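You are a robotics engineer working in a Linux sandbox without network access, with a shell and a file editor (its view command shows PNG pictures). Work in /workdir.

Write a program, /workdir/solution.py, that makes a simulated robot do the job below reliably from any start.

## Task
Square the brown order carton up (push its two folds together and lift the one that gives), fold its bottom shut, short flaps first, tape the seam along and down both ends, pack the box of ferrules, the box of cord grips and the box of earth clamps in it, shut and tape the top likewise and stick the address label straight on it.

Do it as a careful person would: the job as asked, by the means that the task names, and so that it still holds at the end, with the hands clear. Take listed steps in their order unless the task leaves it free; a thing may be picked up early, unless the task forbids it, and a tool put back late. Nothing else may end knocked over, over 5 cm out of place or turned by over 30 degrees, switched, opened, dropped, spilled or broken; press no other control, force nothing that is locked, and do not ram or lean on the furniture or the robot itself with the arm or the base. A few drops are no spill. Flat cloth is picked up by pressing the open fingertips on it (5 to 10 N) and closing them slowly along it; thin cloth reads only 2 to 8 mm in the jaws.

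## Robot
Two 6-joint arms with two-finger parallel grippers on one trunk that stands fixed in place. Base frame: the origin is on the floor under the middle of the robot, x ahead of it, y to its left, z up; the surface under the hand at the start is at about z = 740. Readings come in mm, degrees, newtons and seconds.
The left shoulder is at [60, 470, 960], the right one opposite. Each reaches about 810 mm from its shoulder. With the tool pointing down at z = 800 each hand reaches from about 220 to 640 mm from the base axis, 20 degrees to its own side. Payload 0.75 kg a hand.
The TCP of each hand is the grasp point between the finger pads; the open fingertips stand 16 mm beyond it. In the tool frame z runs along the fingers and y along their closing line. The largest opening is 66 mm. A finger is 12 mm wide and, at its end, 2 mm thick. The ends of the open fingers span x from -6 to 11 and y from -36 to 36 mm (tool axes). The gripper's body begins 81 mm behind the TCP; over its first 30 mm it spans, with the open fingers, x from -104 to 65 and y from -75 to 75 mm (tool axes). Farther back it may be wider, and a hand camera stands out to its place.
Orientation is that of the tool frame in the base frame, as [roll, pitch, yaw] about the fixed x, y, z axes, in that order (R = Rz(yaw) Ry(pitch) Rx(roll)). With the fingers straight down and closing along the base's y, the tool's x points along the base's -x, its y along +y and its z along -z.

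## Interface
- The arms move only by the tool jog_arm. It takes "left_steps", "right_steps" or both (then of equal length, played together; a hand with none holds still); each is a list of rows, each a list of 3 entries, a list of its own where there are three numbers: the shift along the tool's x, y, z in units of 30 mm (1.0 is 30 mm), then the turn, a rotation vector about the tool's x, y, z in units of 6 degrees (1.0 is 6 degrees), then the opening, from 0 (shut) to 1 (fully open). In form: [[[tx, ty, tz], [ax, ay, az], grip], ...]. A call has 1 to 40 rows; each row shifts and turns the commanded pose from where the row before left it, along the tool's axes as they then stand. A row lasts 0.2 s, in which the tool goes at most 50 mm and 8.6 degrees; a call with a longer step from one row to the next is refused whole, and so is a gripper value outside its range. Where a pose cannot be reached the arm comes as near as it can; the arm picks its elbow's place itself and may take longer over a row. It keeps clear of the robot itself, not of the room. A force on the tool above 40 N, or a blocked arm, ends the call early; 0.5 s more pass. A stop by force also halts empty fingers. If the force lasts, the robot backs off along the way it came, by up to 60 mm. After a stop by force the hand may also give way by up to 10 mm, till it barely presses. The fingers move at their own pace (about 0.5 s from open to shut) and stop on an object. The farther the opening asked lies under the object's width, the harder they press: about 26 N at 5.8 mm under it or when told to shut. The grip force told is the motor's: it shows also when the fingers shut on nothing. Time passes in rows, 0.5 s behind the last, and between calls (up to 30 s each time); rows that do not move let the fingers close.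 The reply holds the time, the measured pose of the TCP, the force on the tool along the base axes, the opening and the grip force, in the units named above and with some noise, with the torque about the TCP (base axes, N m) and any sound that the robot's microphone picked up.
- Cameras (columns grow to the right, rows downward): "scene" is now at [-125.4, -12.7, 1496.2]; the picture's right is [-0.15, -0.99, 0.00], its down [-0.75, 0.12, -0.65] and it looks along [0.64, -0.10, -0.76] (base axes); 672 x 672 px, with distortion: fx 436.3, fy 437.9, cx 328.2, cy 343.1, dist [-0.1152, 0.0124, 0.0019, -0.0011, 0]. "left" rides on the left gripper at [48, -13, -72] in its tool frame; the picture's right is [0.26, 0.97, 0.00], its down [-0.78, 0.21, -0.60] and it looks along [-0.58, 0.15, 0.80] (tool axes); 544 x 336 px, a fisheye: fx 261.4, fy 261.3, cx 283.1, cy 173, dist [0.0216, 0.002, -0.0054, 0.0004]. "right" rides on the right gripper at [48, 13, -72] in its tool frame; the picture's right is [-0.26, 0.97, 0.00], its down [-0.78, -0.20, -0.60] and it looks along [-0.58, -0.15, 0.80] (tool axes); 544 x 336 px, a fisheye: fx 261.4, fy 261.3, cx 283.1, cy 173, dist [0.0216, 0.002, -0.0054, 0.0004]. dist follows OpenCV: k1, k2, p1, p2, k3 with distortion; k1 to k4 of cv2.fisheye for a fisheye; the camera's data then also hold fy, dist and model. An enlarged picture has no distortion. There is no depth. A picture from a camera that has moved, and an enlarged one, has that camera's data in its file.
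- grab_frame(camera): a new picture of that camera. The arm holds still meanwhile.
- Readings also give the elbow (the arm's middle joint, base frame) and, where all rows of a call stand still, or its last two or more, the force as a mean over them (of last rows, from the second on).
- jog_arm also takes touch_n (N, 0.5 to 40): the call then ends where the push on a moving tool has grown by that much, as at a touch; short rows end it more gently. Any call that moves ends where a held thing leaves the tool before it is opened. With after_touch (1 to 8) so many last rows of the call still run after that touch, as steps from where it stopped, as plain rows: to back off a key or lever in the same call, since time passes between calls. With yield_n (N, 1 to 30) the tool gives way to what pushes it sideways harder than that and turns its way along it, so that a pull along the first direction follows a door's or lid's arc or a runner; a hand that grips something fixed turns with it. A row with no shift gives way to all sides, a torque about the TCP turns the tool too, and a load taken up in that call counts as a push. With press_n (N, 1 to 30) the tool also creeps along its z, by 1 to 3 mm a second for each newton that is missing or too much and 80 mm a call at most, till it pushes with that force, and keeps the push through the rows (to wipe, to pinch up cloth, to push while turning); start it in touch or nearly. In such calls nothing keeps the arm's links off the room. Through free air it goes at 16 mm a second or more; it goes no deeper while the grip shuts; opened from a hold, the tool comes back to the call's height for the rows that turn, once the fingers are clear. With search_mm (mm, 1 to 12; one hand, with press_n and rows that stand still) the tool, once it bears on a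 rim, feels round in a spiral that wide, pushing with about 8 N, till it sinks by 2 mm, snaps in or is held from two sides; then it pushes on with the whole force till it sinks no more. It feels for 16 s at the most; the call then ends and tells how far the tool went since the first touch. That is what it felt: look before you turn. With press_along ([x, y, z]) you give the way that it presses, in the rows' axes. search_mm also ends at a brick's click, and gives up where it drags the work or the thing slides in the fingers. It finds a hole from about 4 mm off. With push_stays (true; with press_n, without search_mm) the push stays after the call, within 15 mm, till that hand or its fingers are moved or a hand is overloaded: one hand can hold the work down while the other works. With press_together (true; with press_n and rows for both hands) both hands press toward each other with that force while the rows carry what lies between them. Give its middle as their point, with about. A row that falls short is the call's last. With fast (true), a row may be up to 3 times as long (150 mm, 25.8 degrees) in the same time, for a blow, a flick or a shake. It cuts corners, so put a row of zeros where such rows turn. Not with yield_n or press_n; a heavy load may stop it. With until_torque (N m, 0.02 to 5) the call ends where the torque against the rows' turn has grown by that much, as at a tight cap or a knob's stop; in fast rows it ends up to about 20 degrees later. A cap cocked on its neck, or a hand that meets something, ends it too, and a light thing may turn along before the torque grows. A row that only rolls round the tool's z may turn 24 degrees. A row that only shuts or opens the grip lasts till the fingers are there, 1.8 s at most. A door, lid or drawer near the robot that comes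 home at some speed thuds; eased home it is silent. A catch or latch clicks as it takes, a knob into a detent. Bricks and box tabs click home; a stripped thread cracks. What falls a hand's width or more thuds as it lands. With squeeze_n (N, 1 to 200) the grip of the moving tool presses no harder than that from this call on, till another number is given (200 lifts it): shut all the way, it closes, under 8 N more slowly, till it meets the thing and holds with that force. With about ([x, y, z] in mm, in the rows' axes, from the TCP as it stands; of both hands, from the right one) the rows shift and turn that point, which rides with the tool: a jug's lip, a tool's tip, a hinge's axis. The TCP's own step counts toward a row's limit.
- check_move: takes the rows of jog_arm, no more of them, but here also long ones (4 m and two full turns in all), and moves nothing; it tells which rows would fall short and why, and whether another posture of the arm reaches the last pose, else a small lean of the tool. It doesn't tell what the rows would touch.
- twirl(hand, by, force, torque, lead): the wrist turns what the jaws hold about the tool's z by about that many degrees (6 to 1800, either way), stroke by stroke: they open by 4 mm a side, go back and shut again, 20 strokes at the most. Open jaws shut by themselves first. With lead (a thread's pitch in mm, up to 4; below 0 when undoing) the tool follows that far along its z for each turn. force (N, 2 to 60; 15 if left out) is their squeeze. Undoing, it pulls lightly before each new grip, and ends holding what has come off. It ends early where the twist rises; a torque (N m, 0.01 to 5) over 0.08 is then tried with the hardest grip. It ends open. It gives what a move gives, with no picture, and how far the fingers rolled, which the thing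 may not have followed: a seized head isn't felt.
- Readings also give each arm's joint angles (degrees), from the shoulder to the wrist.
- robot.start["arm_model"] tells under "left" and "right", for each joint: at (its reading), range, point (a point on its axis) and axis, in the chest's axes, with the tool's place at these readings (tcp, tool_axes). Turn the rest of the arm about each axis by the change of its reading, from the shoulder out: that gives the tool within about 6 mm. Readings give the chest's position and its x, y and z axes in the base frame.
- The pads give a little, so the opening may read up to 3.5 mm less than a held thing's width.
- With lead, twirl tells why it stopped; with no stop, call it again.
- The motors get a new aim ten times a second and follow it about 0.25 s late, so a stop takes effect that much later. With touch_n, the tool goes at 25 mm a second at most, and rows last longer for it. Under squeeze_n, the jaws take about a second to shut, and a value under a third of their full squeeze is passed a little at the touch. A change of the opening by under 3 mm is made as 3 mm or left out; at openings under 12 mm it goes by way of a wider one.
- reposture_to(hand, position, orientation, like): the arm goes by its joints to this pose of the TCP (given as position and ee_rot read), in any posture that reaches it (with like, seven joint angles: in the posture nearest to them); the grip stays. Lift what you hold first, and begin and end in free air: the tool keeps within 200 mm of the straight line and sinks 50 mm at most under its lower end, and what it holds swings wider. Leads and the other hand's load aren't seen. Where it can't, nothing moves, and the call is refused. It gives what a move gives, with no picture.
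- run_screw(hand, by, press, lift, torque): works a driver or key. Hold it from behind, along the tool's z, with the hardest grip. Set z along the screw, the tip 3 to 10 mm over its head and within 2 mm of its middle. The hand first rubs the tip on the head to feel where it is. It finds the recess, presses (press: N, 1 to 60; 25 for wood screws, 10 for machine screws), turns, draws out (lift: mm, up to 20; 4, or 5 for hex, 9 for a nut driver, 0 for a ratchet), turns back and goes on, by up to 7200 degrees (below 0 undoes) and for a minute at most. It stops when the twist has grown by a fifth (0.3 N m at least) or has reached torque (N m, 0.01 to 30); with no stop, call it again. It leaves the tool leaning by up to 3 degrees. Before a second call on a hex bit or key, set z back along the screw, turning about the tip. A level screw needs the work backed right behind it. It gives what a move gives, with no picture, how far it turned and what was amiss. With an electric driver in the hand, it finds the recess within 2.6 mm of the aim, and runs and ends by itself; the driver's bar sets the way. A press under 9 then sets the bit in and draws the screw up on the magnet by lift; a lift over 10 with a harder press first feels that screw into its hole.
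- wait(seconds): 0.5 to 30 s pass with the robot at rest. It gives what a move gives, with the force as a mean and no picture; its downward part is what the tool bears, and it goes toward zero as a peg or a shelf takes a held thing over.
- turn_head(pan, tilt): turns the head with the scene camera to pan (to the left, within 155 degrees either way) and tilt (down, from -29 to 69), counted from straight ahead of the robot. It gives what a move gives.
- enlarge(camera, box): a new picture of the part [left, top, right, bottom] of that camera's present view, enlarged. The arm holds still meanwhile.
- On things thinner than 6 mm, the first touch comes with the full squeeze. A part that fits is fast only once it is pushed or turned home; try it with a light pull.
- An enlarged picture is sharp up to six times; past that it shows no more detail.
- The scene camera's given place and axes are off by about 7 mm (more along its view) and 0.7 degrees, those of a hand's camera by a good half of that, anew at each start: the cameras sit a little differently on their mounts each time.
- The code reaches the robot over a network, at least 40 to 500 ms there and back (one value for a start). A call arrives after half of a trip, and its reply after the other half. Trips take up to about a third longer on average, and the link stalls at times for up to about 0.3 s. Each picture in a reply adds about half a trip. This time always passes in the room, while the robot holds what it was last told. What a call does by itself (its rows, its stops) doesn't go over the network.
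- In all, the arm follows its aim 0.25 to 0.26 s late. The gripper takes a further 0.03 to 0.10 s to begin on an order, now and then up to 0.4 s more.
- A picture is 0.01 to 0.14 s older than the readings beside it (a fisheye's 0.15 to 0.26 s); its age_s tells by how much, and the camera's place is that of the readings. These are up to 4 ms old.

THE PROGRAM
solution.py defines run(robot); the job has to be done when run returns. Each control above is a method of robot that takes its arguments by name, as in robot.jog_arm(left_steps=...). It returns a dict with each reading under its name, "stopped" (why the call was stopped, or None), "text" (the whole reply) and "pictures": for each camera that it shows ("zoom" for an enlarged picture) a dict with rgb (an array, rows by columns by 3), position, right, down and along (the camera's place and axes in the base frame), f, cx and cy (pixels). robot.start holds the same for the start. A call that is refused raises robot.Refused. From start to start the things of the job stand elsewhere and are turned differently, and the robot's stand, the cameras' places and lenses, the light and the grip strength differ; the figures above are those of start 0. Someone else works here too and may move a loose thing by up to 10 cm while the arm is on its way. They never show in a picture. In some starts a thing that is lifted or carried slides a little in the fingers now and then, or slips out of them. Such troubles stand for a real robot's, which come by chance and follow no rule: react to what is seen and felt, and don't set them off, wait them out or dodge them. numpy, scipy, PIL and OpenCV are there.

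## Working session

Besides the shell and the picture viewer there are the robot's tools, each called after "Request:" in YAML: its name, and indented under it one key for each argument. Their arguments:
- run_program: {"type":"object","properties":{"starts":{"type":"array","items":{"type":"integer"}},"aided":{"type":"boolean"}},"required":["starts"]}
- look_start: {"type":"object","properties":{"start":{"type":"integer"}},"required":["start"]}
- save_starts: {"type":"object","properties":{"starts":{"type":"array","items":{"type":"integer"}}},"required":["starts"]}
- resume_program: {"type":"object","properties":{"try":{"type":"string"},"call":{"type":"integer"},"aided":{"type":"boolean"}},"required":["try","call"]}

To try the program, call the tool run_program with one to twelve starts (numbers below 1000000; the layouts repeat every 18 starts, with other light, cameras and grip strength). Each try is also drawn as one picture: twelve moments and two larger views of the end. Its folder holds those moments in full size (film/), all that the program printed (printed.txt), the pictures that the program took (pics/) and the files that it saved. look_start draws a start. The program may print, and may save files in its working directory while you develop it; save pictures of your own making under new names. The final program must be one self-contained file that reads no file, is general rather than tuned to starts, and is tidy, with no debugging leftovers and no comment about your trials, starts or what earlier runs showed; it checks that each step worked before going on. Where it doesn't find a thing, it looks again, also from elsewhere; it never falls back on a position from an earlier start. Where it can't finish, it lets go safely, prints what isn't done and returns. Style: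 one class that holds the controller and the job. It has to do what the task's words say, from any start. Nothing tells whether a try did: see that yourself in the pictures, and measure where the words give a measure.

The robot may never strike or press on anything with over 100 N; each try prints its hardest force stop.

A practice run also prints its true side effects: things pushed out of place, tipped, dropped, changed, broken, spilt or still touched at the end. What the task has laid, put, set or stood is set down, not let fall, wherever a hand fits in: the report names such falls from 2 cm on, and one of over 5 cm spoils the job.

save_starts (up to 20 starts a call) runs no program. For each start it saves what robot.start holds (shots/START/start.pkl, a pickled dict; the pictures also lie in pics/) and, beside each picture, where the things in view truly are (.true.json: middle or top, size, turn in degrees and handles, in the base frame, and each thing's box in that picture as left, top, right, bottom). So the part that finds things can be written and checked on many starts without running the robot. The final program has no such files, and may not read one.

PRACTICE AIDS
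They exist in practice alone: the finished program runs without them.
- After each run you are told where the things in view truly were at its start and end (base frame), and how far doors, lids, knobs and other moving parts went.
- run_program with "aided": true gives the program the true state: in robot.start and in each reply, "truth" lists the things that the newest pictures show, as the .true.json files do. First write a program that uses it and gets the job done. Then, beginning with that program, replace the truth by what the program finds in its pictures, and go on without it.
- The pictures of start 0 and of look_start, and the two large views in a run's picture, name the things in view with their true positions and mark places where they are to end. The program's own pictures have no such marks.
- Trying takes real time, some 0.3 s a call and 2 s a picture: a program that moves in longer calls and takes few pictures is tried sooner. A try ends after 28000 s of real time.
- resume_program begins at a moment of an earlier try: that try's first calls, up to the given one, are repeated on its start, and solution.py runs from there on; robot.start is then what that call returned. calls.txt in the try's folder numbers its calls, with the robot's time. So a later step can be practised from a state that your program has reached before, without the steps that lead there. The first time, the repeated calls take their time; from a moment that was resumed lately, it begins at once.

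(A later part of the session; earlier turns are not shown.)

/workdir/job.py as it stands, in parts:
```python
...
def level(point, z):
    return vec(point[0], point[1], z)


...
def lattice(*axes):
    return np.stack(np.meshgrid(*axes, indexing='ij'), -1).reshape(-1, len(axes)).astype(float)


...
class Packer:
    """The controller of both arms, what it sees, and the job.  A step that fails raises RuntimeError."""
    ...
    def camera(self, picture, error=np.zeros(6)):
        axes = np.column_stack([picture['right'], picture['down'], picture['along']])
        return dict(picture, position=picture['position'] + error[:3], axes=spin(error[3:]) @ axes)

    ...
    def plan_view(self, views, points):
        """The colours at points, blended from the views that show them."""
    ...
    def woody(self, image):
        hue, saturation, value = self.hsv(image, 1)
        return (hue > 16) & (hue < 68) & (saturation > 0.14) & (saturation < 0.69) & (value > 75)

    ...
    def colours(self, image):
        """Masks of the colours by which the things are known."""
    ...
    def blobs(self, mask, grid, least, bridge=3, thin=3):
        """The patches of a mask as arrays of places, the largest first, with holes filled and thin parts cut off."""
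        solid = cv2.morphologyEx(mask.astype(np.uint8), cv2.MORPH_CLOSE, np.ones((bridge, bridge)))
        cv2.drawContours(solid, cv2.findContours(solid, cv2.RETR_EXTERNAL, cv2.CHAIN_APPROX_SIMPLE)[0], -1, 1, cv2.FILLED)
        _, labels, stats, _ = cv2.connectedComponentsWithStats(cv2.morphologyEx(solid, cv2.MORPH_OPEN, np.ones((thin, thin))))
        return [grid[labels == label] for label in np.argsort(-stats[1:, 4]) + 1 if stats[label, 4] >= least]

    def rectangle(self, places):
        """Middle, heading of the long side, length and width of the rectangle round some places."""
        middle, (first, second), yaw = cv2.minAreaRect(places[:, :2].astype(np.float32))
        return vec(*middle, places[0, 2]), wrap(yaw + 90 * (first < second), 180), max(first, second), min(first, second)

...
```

View /workdir/v/m.png

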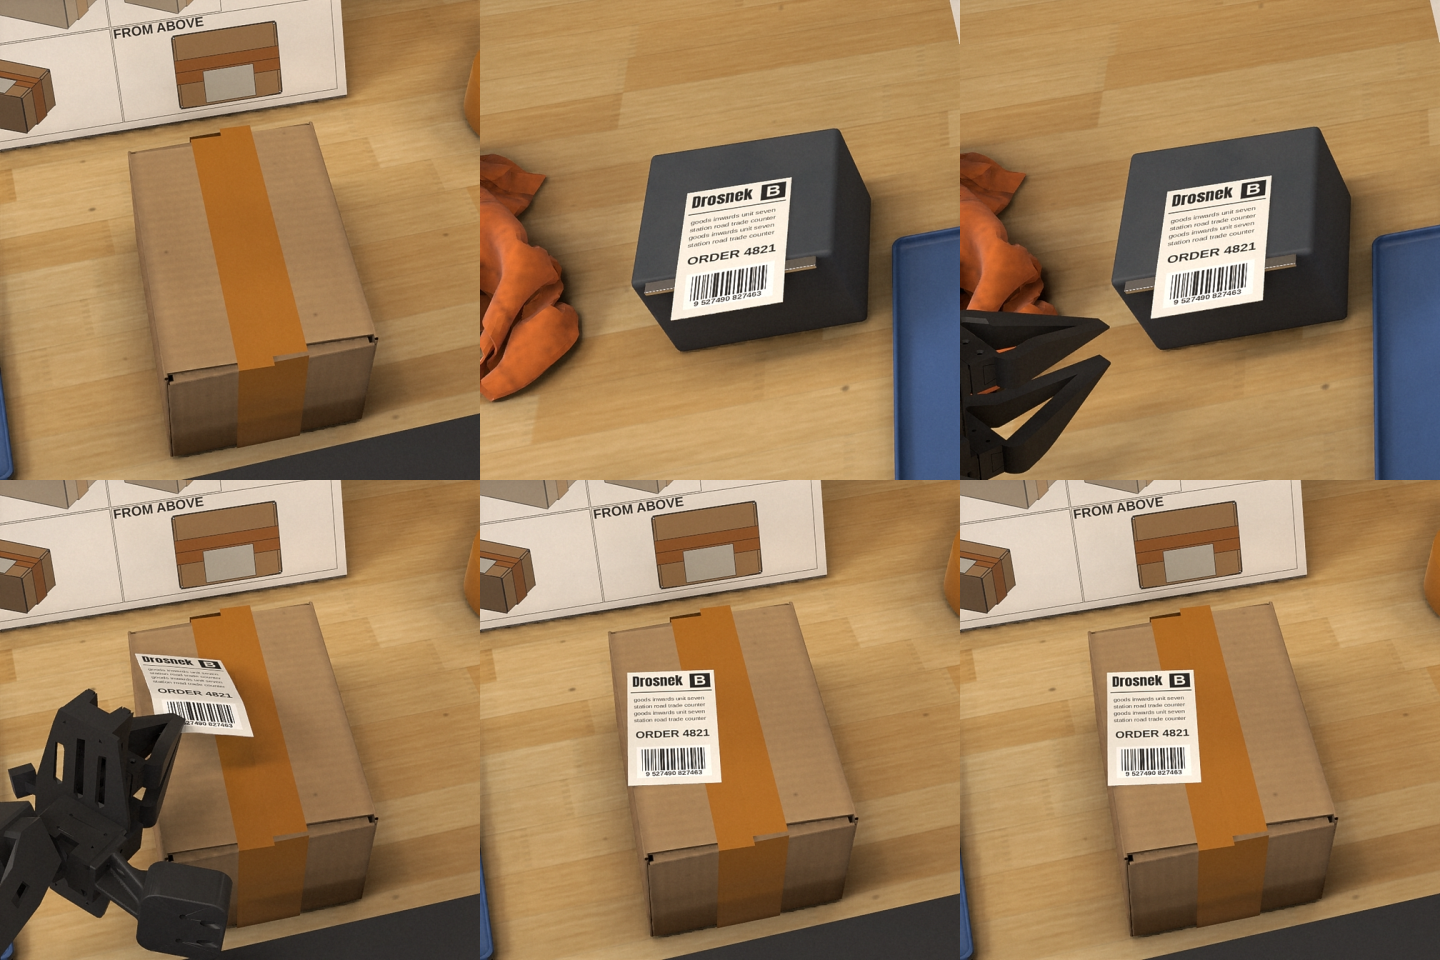

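```bash
cd /workdir && cat harness.py | head -80; grep -n "def plan_view" -A22 solution.py; grep -n "def rectangle" -A12 solution.py; grep -n "def colours" -A26 solution.py;  grep -n "def look(" -A26 solution.py; grep -n "def lid" -A8 solution.py; grep -n "def __init__" -A36 solution.py
```

```text
import sys, os, pickle, time, traceback, glob
import numpy as np, cv2
import job
from job import *
np.set_printoptions(precision=1, suppress=True, linewidth=220, legacy='1.25')
class Spy:
    def __init__(s,robot,d): s.r=robot; s.d=d; s.start=robot.start; s.Refused=robot.Refused
    def __getattr__(s,n):
        f=getattr(s.r,n)
        def g(**k):
            d=s.d; d.calls+=1
            try: r=f(**k)
            except s.r.Refused as e: print('   ! refused',n,str(e)[:160]); raise
            if r.get('pictures') and 'truth' in r:
                t=r['truth']; d.truth={x['name']:x for x in (t['things'] if isinstance(t,dict) else t)}
            extra=[l for l in r['text'].split('\n') if l.startswith(('stopped','heard','right hand out','left hand out')) or 'reach' in l]
            if extra and not all(l.startswith('heard') and set(re.findall(r'\w+',l))<={'heard','rip','snap'} for l in extra): print(f'   ! #{d.calls}',' | '.join(extra).split('; the commanded')[0].replace('the force on the tool changed by as much as was asked','touch')[:170]+(' '+extra[-1] if len(extra)>1 and extra[-1].startswith('heard') else ''))
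            return r
        return g
class Dev(Packer):
    def __init__(s,robot):
        s.calls=0; s.truth={}; s.stage=0
        super().__init__(Spy(robot,s))
        if s.now['clock']>0:
            k=s.key(); f=min(glob.glob('/workdir/ck/*.pkl'),key=lambda f:sum(w*abs(float(a)-float(b)) for w,a,b in zip((12,1,1,1),f[12:-4].split('_'),k.split('_'))))
            now=s.now; s.__dict__.update(pickle.load(open(f,'rb'))); s.now=now; print('resumed',f[12:],k,'stage',s.stage)
    def key(s): return '%.1f_%.0f_%.0f_%.0f'%(s.now['clock'],*s.now['left_position'][:2],s.now['right_position'][0])
    def keep(s,name=''):
        s.now=s.robot.wait(seconds=.5)
        d={k:v for k,v in s.__dict__.items() if k not in('robot','now','view','last')}
        if 'overview' in d: d['overview']=dict(d['overview'],rgb=np.zeros(d['overview']['rgb'].shape[:2],bool))
        pickle.dump(d,open(f'/workdir/ck/{s.key()}.pkl','wb')); print(f'== {name} done: call {s.calls} t={s.now["clock"]:.0f}',flush=True)
    def tell(s,h):
        p,R=s.pose(h); c,Rc=s.target(h)
        print(f"   #{s.calls} {h[0].upper()}",p,'err',p-c,turn_of(R@Rc.T),'w',s.width(h),s.now[h+'_gripper_force'],'q',s.joints(h).round().astype(int))
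    verbose=()
    def play(s,paths,**o):
        r=super().play(paths,**o); st=[f for f in traceback.extract_stack() if f.filename.endswith(('job.py','solution.py'))]
        w=[f for f in st if f.name in s.verbose]
        if w: print(f'   #{s.calls} {w[-1].name[:8]}:{w[-1].lineno}',' '.join(f"{h[0].upper()} {s.pose(h)[0]} m{s.miss(h)} w{s.width(h):.0f} F{np.round(s.now[h+'_contact_force']).astype(int)}" for h in paths))
        return r
    def true_carton(s):
        T={k.replace('brown order carton','').strip():v for k,v in s.truth.items() if k.startswith('brown order carton')}
        o=''; c=T.get(''); th=T['left wall']['now'] if 'left wall' in T else 180-T['back wall']['now'] if 'back wall' in T else None
        if c:
            f=vec(*c['centre']); lie=s.carton['lie']; t=th or s.carton['angle']
            if c['tilt']<45: y=c['yaw']+90; C=f+70*cosd(t)*heading(c['yaw'])
            elif lie=='side': y=np.nan; C=f-72*Y
            else:
                y=wrap(c['yaw'],180); C=f-72*np.cross(Z,heading(y))+70*cosd(t)*heading(c['yaw'])
            o=f"err {(s.carton['centre']-C)[:2]} {s.carton['yaw']-y:.1f} z{f[2]:.0f} tilt {c['tilt']}"
        return o+f' th {th} '+' '.join(f"{k[0]}{k.split()[1][0].upper()}{v['now']:.0f}" for k,v in sorted(T.items()) if 'flap' in k and abs(v['now'])>3)
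    def fit_carton(s,view,guess,reach,swing,loose):
        k,q=super().fit_carton(view,guess,reach,swing,loose); old=getattr(s,'carton',None); s.carton=k
        print(f"   #{s.calls} {k['lie']}",k['centre'][:2],f"yaw {k['yaw']:.1f} ang {k['angle']:.0f}",np.round(k['flaps']).astype(int),f'q{q:.2f} f0 |',s.true_carton()); s.carton=old
        s.draw(view,outline(carton_faces(k),view['position'])[0]); return k,q
    def draw(s,view,pts,name=''):
        im=np.clip(view['rgb'][...,::-1],0,255).astype(np.uint8).copy()
        for u in project(view,pts): cv2.circle(im,tuple(int(x) for x in np.round(u)),1,(255,0,0),-1)
        cv2.imwrite(f'fit{s.calls:04d}{name}.jpg',im)
    def calibrate(s,views,flat):
        pickle.dump([dict(v,rgb=np.clip(v['rgb'],0,255).astype(np.uint8)) for v in views],open('views.pkl','wb'))
        r=super().calibrate(views,flat); print('   cal',r,s.scene_error,s.offset['left'],s.offset['right']); return r
    def survey(s):
        super().survey(); print('   gun',s.gun['centre'][:2],round(s.gun['yaw']),'tray',s.tray['centre'][:2],round(s.tray['yaw']),'label',s.label['centre'][:2],round(s.label['yaw']),'near',s.near,'cloth' in s.obstacles)
    def thing(s,k): return next((v for n,v in s.truth.items() if k in n),None)
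    def true_hold(s):
        g=s.thing('tape gun')
        if not g: return ''
        import dev
        tip,ax=s.pose('right'); c,G=dev.gunpose([g],ax@s.hold[1].T); z=G.T@ax
        return f"true tip {G.T@(tip-c)} lean {np.degrees(np.arctan2(z[0,2],-z[2,2])):.1f} roller err {c+G@ROLLER-tip-ax@s.lever['right']}"
    def see_hold(s):
        try: super().see_hold()
        finally:
            tip,ax=s.pose('right'); print(f'   #{s.calls} hold',s.hold[0],round(np.degrees(np.arcsin(s.hold[1][0,2])),1),'w',s.width('right'),s.true_hold())
            pickle.dump((dict(s.last,rgb=np.clip(s.last['rgb'],0,255).astype(np.uint8)),tip,ax,s.true_hold()),open(f'hold{s.calls}.pkl','wb'))
            s.draw(s.last,tip+(np.vstack(GUN_PARTS)-s.hold[0])@s.hold[1]@ax.T)
    def look(s,*a): s.last=super().look(*a); return s.last
    spy=False
599:    def plan_view(self, views, points):
600-        """The colours at points, blended from the views that show them."""
601-        total, weights = np.zeros(points.shape), np.zeros(points.shape[:-1])
602-        for view in views:
603-            pixels = project(view, points)
604-            inside = np.minimum(pixels, np.subtract(view['rgb'].shape[1::-1], 1) - pixels).min(-1)
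605-            weight = np.clip(inside, 0, 200) ** 2 * ((points - view['position']) @ view['axes'][:, 2] > 20)
606-            total += sample(view['rgb'], pixels) * weight[..., None]
607-            weights += weight
608-        return (total / np.maximum(weights, 1e-9)[..., None]).astype(np.float32)
609-
610-    def table_grid(self, z=TABLE, step=1):
611-        xs, ys = np.arange(190, 780, step), np.arange(-720, 520, step)
612-        return lattice(xs, ys, (z,)).reshape(len(xs), len(ys), 3)
613-
614-    def woody(self, image):
615-        hue, saturation, value = self.hsv(image, 1)
616-        return (hue > 16) & (hue < 68) & (saturation > 0.14) & (saturation < 0.69) & (value > 75)
617-
618-    def grain(self, image):
619-        grey = np.log(image.mean(2) + 10)
620-        band = cv2.GaussianBlur(grey, (0, 0), 1.2) - cv2.GaussianBlur(grey, (0, 0), 6)
621-        return band / np.sqrt(cv2.GaussianBlur(band * band, (0, 0), 8) + 1e-5)
856:    def rectangle(self, places):
857-        """Middle, heading of the long side, length and width of the rectangle round some places."""
858-        middle, (first, second), yaw = cv2.minAreaRect(places[:, :2].astype(np.float32))
859-        return vec(*middle, places[0, 2]), wrap(yaw + 90 * (first < second), 180), max(first, second), min(first, second)
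860-
861-    def find_gun(self, views):
862-        """The middle and heading of the lying tape gun, from its green hub and handle."""
863-        grid = self.table_grid(794)
864-        masks = self.colours(self.plan_view(views, grid))
865-        patches = self.blobs(masks['green'], grid, 1200)
866-        eye = views[0]['position']
867-        for hub, handle in itertools.permutations(patches[:6], 2):
868-            middle, _, length, width = self.rectangle(hub)
837:    def colours(self, image):
838-        """Masks of the colours by which the things are known."""
839-        hue, saturation, value = self.hsv(image, 1)
840-        masks = {'blue': (abs(hue - 220) < 25) & (saturation > 0.35) & (value > 35),
841-                 'green': (abs(hue - 135) < 42) & (saturation > 0.28) & (value > 35),
842-                 'orange': (abs(hue - 29) < 12) & (saturation > 0.68) & (value > 60),
843-                 'white': (saturation < 0.3) & (value > 140),
844-                 'brown': (abs(hue - 31) < 12) & (abs(saturation - 0.45) < 0.17) & (value > 70),
845-                 'wood': (abs(hue - 36) < 14) & (abs(saturation - 0.5) < 0.18) & (value > 70),
846-                 'dark': value < 95}
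847-        return {name: mask.astype(np.float32) for name, mask in masks.items()}
848-
849-    def blobs(self, mask, grid, least, bridge=3, thin=3):
850-        """The patches of a mask as arrays of places, the largest first, with holes filled and thin parts cut off."""
851-        solid = cv2.morphologyEx(mask.astype(np.uint8), cv2.MORPH_CLOSE, np.ones((bridge, bridge)))
852-        cv2.drawContours(solid, cv2.findContours(solid, cv2.RETR_EXTERNAL, cv2.CHAIN_APPROX_SIMPLE)[0], -1, 1, cv2.FILLED)
853-        _, labels, stats, _ = cv2.connectedComponentsWithStats(cv2.morphologyEx(solid, cv2.MORPH_OPEN, np.ones((thin, thin))))
854-        return [grid[labels == label] for label in np.argsort(-stats[1:, 4]) + 1 if stats[label, 4] >= least]
855-
856-    def rectangle(self, places):
857-        """Middle, heading of the long side, length and width of the rectangle round some places."""
858-        middle, (first, second), yaw = cv2.minAreaRect(places[:, :2].astype(np.float32))
859-        return vec(*middle, places[0, 2]), wrap(yaw + 90 * (first < second), 180), max(first, second), min(first, second)
860-
861-    def find_gun(self, views):
862-        """The middle and heading of the lying tape gun, from its green hub and handle."""
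863-        grid = self.table_grid(794)
565:    def look(self, centre, radius):
566-        """An enlarged picture round a point, with true camera place and even colours."""
567-        pixel = project(self.overview, centre)
568-        half = radius * self.overview['f'] / norm(centre - self.overview['position'])
569-        size = self.overview['rgb'].shape[1::-1]
570-        box = np.clip(np.r_[pixel - half, pixel + half], 0, [*size, *size])
571-        reply = self.robot.enlarge(camera='scene', box=[int(edge) for edge in box])
572-        view = self.camera(reply['pictures']['zoom'], self.scene_error)
573-        view['rgb'] = (view['rgb'] * self.tint).astype(np.float32)
574-        return view
575-
576-    def look_by_hand(self, centre):
577-        """A picture from above a place, taken by the hand on that side."""
578-        hand = 'left' if centre[1] > -60 else 'right'
579-        outward = unit(level(centre - vec(60, 470 * SIDE[hand], 0), 0))
580-        slants = [frame(sind(tilt) * outward - cosd(tilt) * Z, -outward) for tilt in (-20, -5, 10, 25)]
581-        poses = [(level(centre, TABLE) + axes @ vec(85, 0, -270), axes, 66) for axes in slants]
582-        self.travel(**{hand: next((pose for pose in poses if in_reach(hand, *pose[:2])), poses[-1])})
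583-        self.grip(hand, 66, rows=2)
584-        view = self.camera(self.robot.grab_frame(camera=hand)['pictures'][hand])
585-        (tip, axes), (read, read_axes) = self.pose(hand), forward(hand, self.joints(hand) - self.offset[hand])
586-        turn = axes @ read_axes.T
587-        view.update(position=tip + turn @ (view['position'] - read), axes=turn @ view['axes'], rgb=np.float32(view['rgb']))
588-        self.park(hand)
589-        return dict(view, rgb=np.float32(view['rgb'] * self.white_balance([view])))
590-
591-    def looks(self, centre, *radii):
1223:    def lid(self):
1224-        """The middle of the shut flaps' upper face, the way along the seam and the way to the left."""
1225-        ahead = heading(self.carton['yaw'])
1226-        return level(self.carton['centre'], self.hinge(self.carton, 1)[0][2] + 0.5), ahead, np.cross(Z, ahead)
1227-
1228-    def hold_way(self, along, aside):
1229-        """Poses that bring the shut left fingers down on the long flaps; None for one that is out of reach."""
1230-        top, ahead, left = self.lid()
1231-        spot = top + along * ahead + aside * left
282:    def __init__(self, robot):
283-        self.robot = robot
284-        self.now = robot.start
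285-        self.offset = {hand: np.zeros(6) for hand in SIDE}
286-        self.trim = {hand: np.zeros(6) for hand in SIDE}
287-        self.slack = {hand: np.zeros(6) for hand in SIDE}
288-        self.aim = {hand: self.joints(hand) for hand in SIDE}
289-        self.goal = {hand: (self.joints(hand), 66.0, np.zeros(3)) for hand in SIDE}
290-        self.adrift = set(SIDE)
291-        self.carried = {hand: np.zeros((0, 3)) for hand in SIDE}
292-        self.lever = {hand: np.zeros(3) for hand in SIDE}
293-        self.load = {hand: (np.zeros(3), 0) for hand in SIDE}
294-        self.holding = dict.fromkeys(SIDE)
295-        self.boxes, self.packed = {}, []
296-        self.near = 200
297-        self.scene_error = np.zeros(6)
298-        self.tint = np.ones(3)
299-        self.card_hue = 33.2
300-        self.obstacles = {'platform': (vec(-325, 0, 833), 0, 500, 900), 'unknown': (vec(600, 0, 862), 0, 400, 900)}
301-
302-    # ------------------------------------------------------------------ moving the arms
303-
304-    def joints(self, hand):
305-        return np.delete(self.now[hand + '_joint angles'], 2) + self.offset[hand]
306-
307-    def pose(self, hand):
308-        return forward(hand, self.joints(hand))
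309-
310-    def target(self, hand):
311-        return forward(hand, self.goal[hand][0])
312-
313-    def width(self, hand):
314-        return self.now[hand + '_grip_width']
315-
316-    def deflection(self, hand, q, force):
317-        """How far the soft joints give under the arm's weight, its load and a push at the end of its lever."""
318-        tip, axes, points, directions = arm_chain(hand, q)
```

```bash
cd /workdir && sed -n 559,565p solution.py && grep -n "def camera" -A12 solution.py && cat > v/lab.py <<'E'
"""label heading on the feeder, in the fingers over the lid, and on the lid"""
import sys,glob,json,numpy as np,cv2
sys.path.insert(0,'/workdir')
from job import *
s=Packer.__new__(Packer); s.card_hue=33.2
def load(f):
    j=json.load(open(f[:-4]+'.json')); j['rgb']=cv2.imread(f)[...,::-1].astype(np.float32)
    v=s.camera(j,np.zeros(6)); w=v['rgb'].reshape(-1,3); wood=w[s.woody(v['rgb']).ravel()]
    v['rgb']=(v['rgb']*(np.array([180,140,90.])/np.median(wood,0))).astype(np.float32); return v
def aim(v,z):
    h,w=v['rgb'].shape[:2]; a=v['axes']@np.array([(w/2-v['cx'])/v['f'],(h/2-v['cy'])/v['f'],1]); return v['position']+a*(z-v['position'][2])/a[2]
def see(v,z):
    g=level(aim(v,853),z)+lattice(np.arange(-110,110),np.arange(-90,110),(0,)).reshape(220,200,3)
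    for p in s.blobs(s.colours(s.plan_view([v],g))['white'],g,2500,bridge=7,thin=7):
        m,y,l,w=s.rectangle(p)
        if 70<l<115 and 50<w<80: return m,y,l,w
for run in sorted(glob.glob('/workdir/runs/11[01]_*')+glob.glob('/workdir/runs/10[67]_*')):
    z=sorted(glob.glob(run+'/pics/*_zoom.png'),key=lambda f:int(f.split('/')[-1].split('_')[0]))
    if len(z)<20 or 'packed, taped' not in open(run+'/printed.txt').read(): continue
    a,b=see(load(z[-4]),901),see(load(z[-1]),854)
    if a and b: print(run[14:], 'air %.1f (%.0f x %.0f) lid %.1f (%.0f x %.0f) change %.1f'%(a[1],a[2],a[3],b[1],b[2],b[3],b[1]-a[1]),(b[0]-a[0])[:2].round())
    else: print(run[14:],a,b)
E
python3 v/lab.py
```

```text
    # ------------------------------------------------------------------ pictures and calibration

    def camera(self, picture, error=np.zeros(6)):
        axes = np.column_stack([picture['right'], picture['down'], picture['along']])
        return dict(picture, position=picture['position'] + error[:3], axes=spin(error[3:]) @ axes)

    def look(self, centre, radius):
561:    def camera(self, picture, error=np.zeros(6)):
562-        axes = np.column_stack([picture['right'], picture['down'], picture['along']])
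563-        return dict(picture, position=picture['position'] + error[:3], axes=spin(error[3:]) @ axes)
564-
565-    def look(self, centre, radius):
566-        """An enlarged picture round a point, with true camera place and even colours."""
567-        pixel = project(self.overview, centre)
568-        half = radius * self.overview['f'] / norm(centre - self.overview['position'])
569-        size = self.overview['rgb'].shape[1::-1]
570-        box = np.clip(np.r_[pixel - half, pixel + half], 0, [*size, *size])
571-        reply = self.robot.enlarge(camera='scene', box=[int(edge) for edge in box])
572-        view = self.camera(reply['pictures']['zoom'], self.scene_error)
573-        view['rgb'] = (view['rgb'] * self.tint).astype(np.float32)
106_start72 air -7.9 (80 x 61) lid -13.3 (100 x 64) change -5.4 [11. -2.]
106_start74 air -2.6 (87 x 61) lid -7.1 (102 x 65) change -4.5 [11. -2.]
106_start76 air -6.3 (81 x 62) lid -12.5 (102 x 64) change -6.2 [10. -3.]
106_start79 air -3.6 (82 x 61) lid -7.6 (101 x 64) change -4.0 [10. -4.]
106_start80 air 1.3 (90 x 59) lid -6.3 (104 x 65) change -7.7 [ 9. -4.]
106_start82 air -8.5 (80 x 62) lid -11.5 (101 x 64) change -2.9 [15. -4.]
106_start85 air -6.5 (83 x 60) lid -14.7 (101 x 64) change -8.3 [13. -3.]
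106_start86 air -4.1 (85 x 60) lid -10.3 (100 x 63) change -6.2 [12. -1.]
106_start87 air -6.5 (75 x 63) lid -9.9 (102 x 65) change -3.4 [11. -3.]
106_start88 air -2.8 (83 x 60) lid -11.3 (102 x 64) change -8.5 [12. -1.]
106_start89 air -1.3 (81 x 62) lid -6.7 (103 x 65) change -5.4 [12. -4.]
107_start100 air 1.5 (89 x 58) lid -6.8 (103 x 65) change -8.3 [11. -3.]
107_start101 air 0.0 (80 x 59) lid -5.5 (99 x 64) change -5.5 [11. -3.]
107_start102 air 5.1 (90 x 59) lid -3.8 (101 x 64) change -8.8 [ 8. -4.]
107_start90 air -4.3 (83 x 61) lid -10.9 (102 x 65) change -6.6 [11. -3.]
107_start91 air -1.5 (83 x 60) lid -6.8 (101 x 64) change -5.3 [12. -5.]
107_start93 air 0.0 (86 x 60) lid -9.1 (103 x 65) change -9.1 [12. -2.]
107_start95 air -5.6 (93 x 59) lid -5.6 (100 x 64) change 0.0 [33. -8.]
107_start96 air 0.0 (86 x 58) lid -7.4 (100 x 64) change -7.4 [12. -4.]
107_start97 air -1.3 (85 x 61) lid -5.6 (103 x 64) change -4.4 [10. -3.]
107_start99 air -2.9 (82 x 60) lid -7.4 (102 x 64) change -4.5 [11. -4.]
110_start108 air -5.4 (81 x 61) lid -12.8 (102 x 64) change -7.4 [ 9. -1.]
110_start110 air 4.2 (87 x 58) lid -5.4 (99 x 64) change -9.6 [10. -6.]
110_start114 air 2.6 (91 x 58) lid -6.7 (102 x 65) change -9.3 [11. -4.]
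110_start116 air 4.0 (89 x 60) lid -5.0 (102 x 65) change -9.0 [ 9. -3.]
110_start118 air -5.6 (83 x 61) lid -12.2 (102 x 65) change -6.6 [11. -4.]
110_start121 air 0.0 (88 x 57) lid -8.7 (102 x 65) change -8.7 [12. -6.]
110_start122 air -2.5 (86 x 60) lid -8.1 (102 x 64) change -5.6 [12. -4.]
110_start124 air 0.0 (71 x 61) lid -8.8 (99 x 63) change -8.8 [11. -4.]
110_start125 air 2.9 (94 x 59) lid -3.9 (103 x 66) change -6.8 [ 7. -4.]
110_start130 air -5.0 (80 x 62) lid -11.3 (103 x 65) change -6.3 [12. -2.]
110_start148 air -5.4 (78 x 61) lid -11.5 (100 x 64) change -6.1 [12. -3.]
111_start151 air 0.0 (86 x 59) lid -7.6 (102 x 64) change -7.6 [10. -3.]
111_start153 air 2.7 (87 x 59) lid -10.8 (102 x 64) change -13.4 [9. 0.]
111_start155 air 3.7 (91 x 61) lid -5.1 (104 x 66) change -8.8 [ 8. -3.]
111_start156 air 4.1 (85 x 57) lid -8.0 (98 x 63) change -12.1 [ 9. -0.]
111_start158 air -3.8 (85 x 60) lid -8.1 (100 x 64) change -4.3 [10. -3.]
111_start159 air -1.3 (85 x 59) lid -6.3 (100 x 63) change -5.0 [10. -4.]
111_start163 air -2.5 (86 x 60) lid -8.7 (101 x 64) change -6.2 [13. -3.]
111_start164 air 1.4 (80 x 59) lid -7.1 (99 x 63) change -8.5 [12. -3.]
111_start165 air -9.0 (81 x 62) lid -13.8 (101 x 64) change -4.8 [14. -4.]
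111_start167 air -5.4 (94 x 60) lid -5.4 (101 x 64) change 0.0 [33. -6.]
111_start177 air 1.3 (87 x 59) lid -6.8 (101 x 65) change -8.1 [ 9. -5.]
111_start178 air -3.2 (83 x 60) lid -11.3 (102 x 65) change -8.1 [12. -4.]
```

```bash
cd /workdir; grep -n "slipped out" -B42 -A22 solution.py | sed -n 1,150p; grep -n "def tape(" -A45 solution.py
```

```text
1645-        carton = dict(carton, centre=carton['centre'] + margin * heading(-60 * SIDE[hand]))
1646-        return all(inverse(hand, *pose) is not None for name in BOXES for pose in self.packing_way(hand, name, carton)[0])
1647-
1648-    def take_box(self, hand, name, anyhow=False):
1649-        def plan(box):
1650-            choice[:] = self.plan_pick(hand, name, box, anyhow) or ()
1651-            if not choice:
1652-                raise RuntimeError(f'the box of {name} is out of reach')
1653-            return {hand: self.box_grasp(name, box, *choice, 70)}
1654-
1655-        choice = []
1656-        box = self.approach(lambda: self.see_box(name), plan)
1657-        tip, axes, _ = self.box_grasp(name, box, *choice)
1658-        self.move(12, **{hand: (tip - 26 * axes[:, 2], axes)})
1659-        self.settle(hand)
1660-        self.move(8, **{hand: (tip, axes)})
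1661-        self.grip(hand, 0, 4)
1662-        if not BOXES[name][2] - 6 < self.width(hand) < BOXES[name][1] + 5 + abs(choice[2]) / 3:
1663-            self.grip(hand, 66)
1664-            self.move(15, **{hand: (tip - 70 * axes[:, 2], axes)})
1665-            raise RuntimeError(f'the box of {name} was missed')
1666-        self.holding[hand] = (name, tip, axes)
1667-        del self.obstacles[name]
1668-        hull = lattice(np.linspace(-0.5, 0.5, 7), np.linspace(-0.5, 0.5, 4), (-1, 0)) * BOXES[name]
1669-        self.carried[hand] = (box['centre'] + hull @ spin(Z * box['yaw']).T - tip) @ axes
1670-        self.move(12, **{hand: (tip + 70 * Z, axes)})
1671-
1672-    def set_box_down(self, hand, tip, axes):
1673-        self.travel(**{hand: (tip + 70 * Z, axes, 0)})
1674-        if self.width(hand) > 20:
1675-            self.move(8, rest=2, **{hand: (tip, axes)})
1676-            self.grip(hand, 66)
1677-            self.move(15, **{hand: (tip - 70 * axes[:, 2], axes)})
1678-        self.empty(hand)
1679-
1680-    def put_in(self, hand, name):
1681-        carton = self.approach(self.locate, lambda carton: {hand: (*self.packing_way(hand, name, carton)[0][0], 0)}, self.carton)
1682-        way, back = self.packing_way(hand, name, carton)
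1683-        for count, pose in enumerate(way[1:], 1):
1684-            if self.width(hand) < 20:
1685-                self.move(12, **{hand: way[count - 1::-1]})
1686-                self.empty(hand)
1687:                raise RuntimeError(f'the box of {name} has slipped out')
1688-            self.move(10 if count < 3 else 6, **{hand: pose})
1689-            if self.miss(hand)[2] > (10 if count < 5 else 22):
1690-                back = way[count - 1::-1]
1691-                if self.pose(hand)[0][2] < TABLE + 88:
1692-                    break
1693-                self.move(12, **{hand: back})
1694-                raise RuntimeError(f'the box of {name} does not go in')
1695-        self.grip(hand, min(66, BOXES[name][1] + 7), 4)
1696-        self.empty(hand)
1697-        self.packed.append(name)
1698-        self.move(10, **{hand: back})
1699-
1700-    def hand_over(self, name, taker):
1701-        """Moves a box to a free spot of the table or the tray where a hand can take it for packing."""
1702-        giver = next((hand for hand in SIDE if self.plan_pick(hand, name, self.boxes[name], True)), 'left')
1703-        self.take_box(giver, name, True)
1704-        _, tip, axes = self.holding[giver]
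1705-        box, size = self.boxes[name], BOXES[name]
1706-        footprint = lattice(np.linspace(-0.5, 0.5, 7), (-0.5, 0, 0.5), (-1,)) * size
1707-        spots = lattice(np.arange(self.near + 70, 560, 12), np.arange(-150, 151, 12), (TABLE + size[2],))
1708-        spots = sorted(spots, key=lambda spot: norm(spot[:2] - (self.near + 120, 0)))
1709-        for spare, spot, turn in itertools.product((13, 8), spots, (0, 15, -15, 30, -30, 45, -45, 60, -60, 90, -90)):
1436:    def tape(self, first):
1437-        """Shuts the long flaps and tapes the near part of the seam; the second strip overlaps the first."""
1438-        hold, start, reach = ((40, -11), -50, -60) if first else ((0, 48), 66, 90)
1439-        for aside in (2, 7, -3, None):
1440-            self.tidy_gun()
1441-            self.locate(loose=dict.fromkeys((1, 3), (35, 90)) if first else None)
1442-            if self.see_tape(reach):
1443-                self.carton['flaps'] = [90] * 4
1444-                return
1445-            if aside is not None:
1446-                self.lay_strip(first, hold, start, aside)
1447-        raise RuntimeError('the tape does not cover the seam and its end')
1448-
1449-    # ------------------------------------------------------------------ turning and shifting the carton
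1450-
1451-    def squeeze_poses(self, spot, yaw, tipped, gap, squeeze=0, skew=0):
1452-        """The shut fingertips of both hands on the long walls, either side of a spot."""
1453-        lean = 5 if self.carton['lie'] == 'upright' else 0
1454-        left, axle = heading(yaw + 90), heading(yaw + skew + 94)
1455-        return {hand: (spot + side * (73.5 + gap) * left,
1456-                       spin((tipped + 5) * axle) @ frame(-side * cosd(lean) * axle - sind(lean) * Z, -Z), 0,
1457-                       squeeze * (0.15 * Z - side * left)) for hand, side in SIDE.items()}
1458-
1459-    def carry(self, back, height, *way):
1460-        """Squeezes the long walls between both hands' fingertips and takes them through (place, yaw, tipped forward)."""
1461-        def beside(carton, up, gap, squeeze=0):
1462-            spot = level(carton['centre'] - back * heading(carton['yaw']), TABLE + height)
1463-            for skew in np.linspace(0, 5 - carton['yaw'], 6):
1464-                if all(in_reach(hand, *pose[:2], True) for hand, pose in poses(spot, carton['yaw'], 0, -6, 0, skew).items()):
1465-                    break
1466-            return poses(spot + up * Z, carton['yaw'], 0, gap, squeeze, skew)
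1467-
1468-        poses = self.squeeze_poses
1469-        carton = self.approach(self.locate, lambda carton: {
1470-            hand: (*pose[:3], True) for hand, pose in beside(carton, 10, 30).items()}, self.carton)
1471-        self.move(10, **beside(carton, 0, 10))
1472-        self.settle(*SIDE)
1473-        self.move(4, rest=2, **beside(carton, 0, -1.5, 6))
1474-        self.move(7, 4, rest=2, **{hand: [poses(*point, -1.5, 6)[hand] for point in way] for hand in SIDE})
1475-        end, yaw, tipped = way[-1]
1476-        self.move(6, **poses(end + 2 * Z, yaw, tipped, 12))
1477-        self.move(15, **poses(end + 60 * Z, yaw, 0.9 * tipped, 30))
1478-        self.park()
1479-
1480-    def shift(self, site, yaw, within):
1481-        """Slides the standing carton to a site, unless it is there."""
```

```bash
cd /workdir && python3 - <<'E'
import cv2,numpy as np,glob
z=sorted(glob.glob('runs/111_start178/pics/*_zoom.png'),key=lambda f:int(f.split('/')[-1].split('_')[0]))
z=[f for f in z if 430<int(f.split('/')[-1].split('_')[0])<545]
print([f.split('/')[-1] for f in z])
ims=[]
for f in z[:30]:
    im=cv2.resize(cv2.imread(f),(260,260),interpolation=cv2.INTER_AREA); cv2.putText(im,f.split('/')[-1][:3],(3,14),0,0.5,(0,255,255),1); ims.append(im)
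while len(ims)%6: ims.append(ims[0]*0)
cv2.imwrite('v/m.png',np.vstack([np.hstack(ims[i:i+6]) for i in range(0,len(ims),6)]))
E
```

```text
['438_zoom.png', '444_zoom.png', '445_zoom.png', '446_zoom.png', '448_zoom.png', '456_zoom.png', '468_zoom.png', '469_zoom.png', '470_zoom.png', '472_zoom.png', '482_zoom.png', '496_zoom.png', '501_zoom.png', '511_zoom.png', '512_zoom.png', '514_zoom.png', '521_zoom.png', '523_zoom.png', '530_zoom.png', '532_zoom.png', '537_zoom.png', '540_zoom.png']
```

View /workdir/v/m.png

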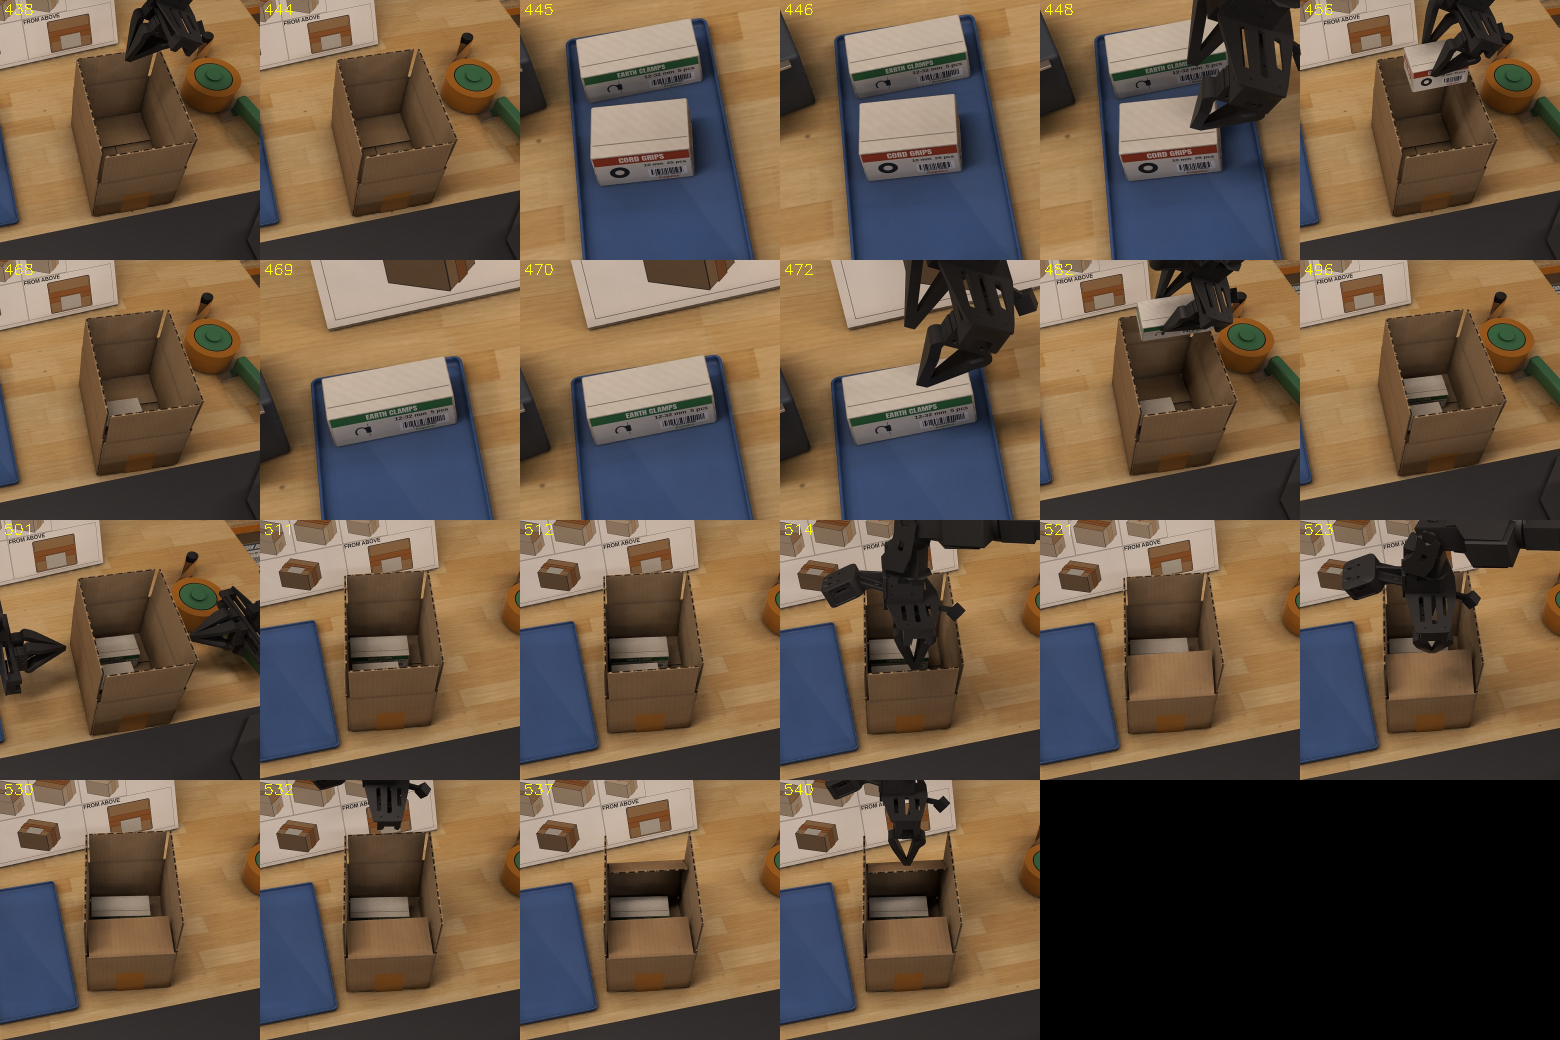

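```bash
cd /workdir && grep -n "def see_tape" -A22 solution.py; grep -n "def lay_strip" -A75 solution.py; python3 - <<'E'
import cv2,numpy as np
L=[(156,354),(156,411),(156,655),(156,748),(167,333),(167,595),(167,674),(177,732)]
ims=[]
for s,n in L:
    im=cv2.imread(f'/workdir/runs/111_start{s}/pics/{n}_zoom.png'); h,w=im.shape[:2]
    im=im[int(h*.5):int(h*.92),int(w*.25):int(w*.8)]; im=cv2.resize(im,(400,305)); im=np.clip(im*1.5,0,255).astype(np.uint8)
    cv2.putText(im,f'{s}:{n}',(3,14),0,0.5,(0,255,255),1); ims.append(im)
cv2.imwrite('/workdir/v/m.png',np.vstack([np.hstack(ims[:4]),np.hstack(ims[4:])]))
E
```

```text
1417:    def see_tape(self, reach):
1418-        """Whether tape runs down the near end, and along the seam as far as reach."""
1419-        return (self.taped(np.arange(-90, reach + 1, 5), (-12, 12), (0,)).reshape(-1, 2).any(1).all()
1420-                and self.taped((-103.5,), (-12, 12), np.arange(-10, -41, -5)).reshape(2, -1).any(0).all())
1421-
1422-    def lay_strip(self, first, hold, start, aside):
1423-        self.shift(self.taping_site(), TAPING_YAW, 32 if all(self.hold_way(hold[0], hold[1] - 6)) else 10)
1424-        self.take_gun()
1425-        self.see_hold()
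1426-        self.locate()
1427-        self.hold_flaps(*hold)
1428-        if self.locate(loose={3: (35, 90)} if first else None, flaps=[90] * 4, reach=15)['flaps'][3] < 80:
1429-            raise RuntimeError('the long flaps are not held shut')
1430-        self.carton['flaps'] = [90] * 4
1431-        self.stroke(start, aside)
1432-        self.over_gun(self.gun_home, 70 * Z, 0)
1433-        self.release_flaps()
1434-        self.put_gun_back()
1435-
1436-    def tape(self, first):
1437-        """Shuts the long flaps and tapes the near part of the seam; the second strip overlaps the first."""
1438-        hold, start, reach = ((40, -11), -50, -60) if first else ((0, 48), 66, 90)
1439-        for aside in (2, 7, -3, None):
1422:    def lay_strip(self, first, hold, start, aside):
1423-        self.shift(self.taping_site(), TAPING_YAW, 32 if all(self.hold_way(hold[0], hold[1] - 6)) else 10)
1424-        self.take_gun()
1425-        self.see_hold()
1426-        self.locate()
1427-        self.hold_flaps(*hold)
1428-        if self.locate(loose={3: (35, 90)} if first else None, flaps=[90] * 4, reach=15)['flaps'][3] < 80:
1429-            raise RuntimeError('the long flaps are not held shut')
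1430-        self.carton['flaps'] = [90] * 4
1431-        self.stroke(start, aside)
1432-        self.over_gun(self.gun_home, 70 * Z, 0)
1433-        self.release_flaps()
1434-        self.put_gun_back()
1435-
1436-    def tape(self, first):
1437-        """Shuts the long flaps and tapes the near part of the seam; the second strip overlaps the first."""
1438-        hold, start, reach = ((40, -11), -50, -60) if first else ((0, 48), 66, 90)
1439-        for aside in (2, 7, -3, None):
1440-            self.tidy_gun()
1441-            self.locate(loose=dict.fromkeys((1, 3), (35, 90)) if first else None)
1442-            if self.see_tape(reach):
1443-                self.carton['flaps'] = [90] * 4
1444-                return
1445-            if aside is not None:
1446-                self.lay_strip(first, hold, start, aside)
1447-        raise RuntimeError('the tape does not cover the seam and its end')
1448-
1449-    # ------------------------------------------------------------------ turning and shifting the carton
1450-
1451-    def squeeze_poses(self, spot, yaw, tipped, gap, squeeze=0, skew=0):
1452-        """The shut fingertips of both hands on the long walls, either side of a spot."""
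1453-        lean = 5 if self.carton['lie'] == 'upright' else 0
1454-        left, axle = heading(yaw + 90), heading(yaw + skew + 94)
1455-        return {hand: (spot + side * (73.5 + gap) * left,
1456-                       spin((tipped + 5) * axle) @ frame(-side * cosd(lean) * axle - sind(lean) * Z, -Z), 0,
1457-                       squeeze * (0.15 * Z - side * left)) for hand, side in SIDE.items()}
1458-
1459-    def carry(self, back, height, *way):
1460-        """Squeezes the long walls between both hands' fingertips and takes them through (place, yaw, tipped forward)."""
1461-        def beside(carton, up, gap, squeeze=0):
1462-            spot = level(carton['centre'] - back * heading(carton['yaw']), TABLE + height)
1463-            for skew in np.linspace(0, 5 - carton['yaw'], 6):
1464-                if all(in_reach(hand, *pose[:2], True) for hand, pose in poses(spot, carton['yaw'], 0, -6, 0, skew).items()):
1465-                    break
1466-            return poses(spot + up * Z, carton['yaw'], 0, gap, squeeze, skew)
1467-
1468-        poses = self.squeeze_poses
1469-        carton = self.approach(self.locate, lambda carton: {
1470-            hand: (*pose[:3], True) for hand, pose in beside(carton, 10, 30).items()}, self.carton)
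1471-        self.move(10, **beside(carton, 0, 10))
1472-        self.settle(*SIDE)
1473-        self.move(4, rest=2, **beside(carton, 0, -1.5, 6))
1474-        self.move(7, 4, rest=2, **{hand: [poses(*point, -1.5, 6)[hand] for point in way] for hand in SIDE})
1475-        end, yaw, tipped = way[-1]
1476-        self.move(6, **poses(end + 2 * Z, yaw, tipped, 12))
1477-        self.move(15, **poses(end + 60 * Z, yaw, 0.9 * tipped, 30))
1478-        self.park()
1479-
1480-    def shift(self, site, yaw, within):
1481-        """Slides the standing carton to a site, unless it is there."""
1482-        for _ in range(3):
1483-            carton = self.locate()
1484-            if norm(carton['centre'] - site) < within and abs(carton['yaw'] - yaw) < max(within / 4, 5):
1485-                return
1486-            height = {'legs': 125, 'upright': 105}[carton['lie']]
1487-            self.carry(0, height, (level(site, TABLE + height), yaw, 0))
1488-            self.carton = dict(self.carton, centre=site, yaw=yaw)
1489-        raise RuntimeError('the carton is not where the work needs it')
1490-
1491-    def swivel(self, facing, turn):
1492-        """Turns the carton clockwise with a fingertip of each hand, on the wall that faces some way and the opposite one."""
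1493-        def poses(carton, turned, gap, up=0):
1494-            normal = facing + wrap(carton['yaw'] - facing, 90) - turned
1495-            half, aside = (103.5, 44) if abs(wrap(carton['yaw'] - facing, 180)) < 45 else (73.5, 62)
1496-            spot = (half + gap) * heading(normal) + aside * heading(normal - 90)
1497-            middle = level(carton['centre'], self.lid()[0][2] - 19 + up)
```

View /workdir/v/m.png

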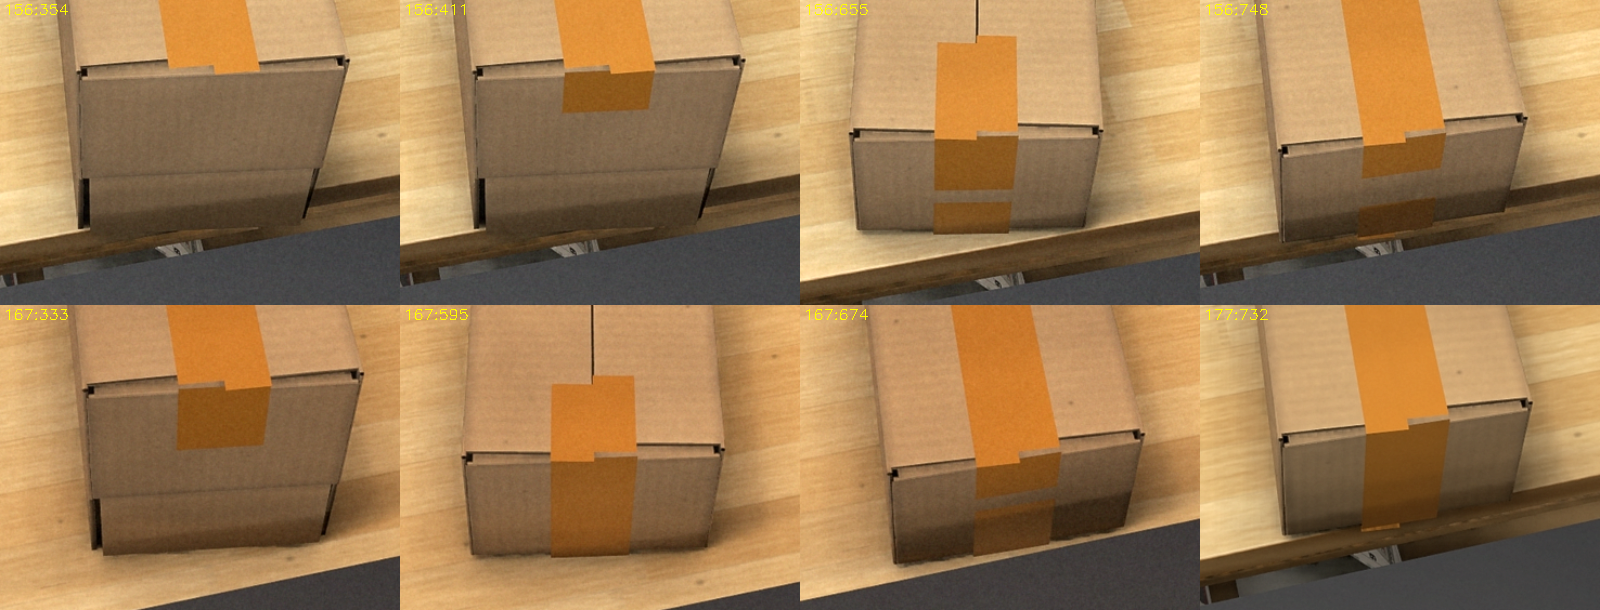

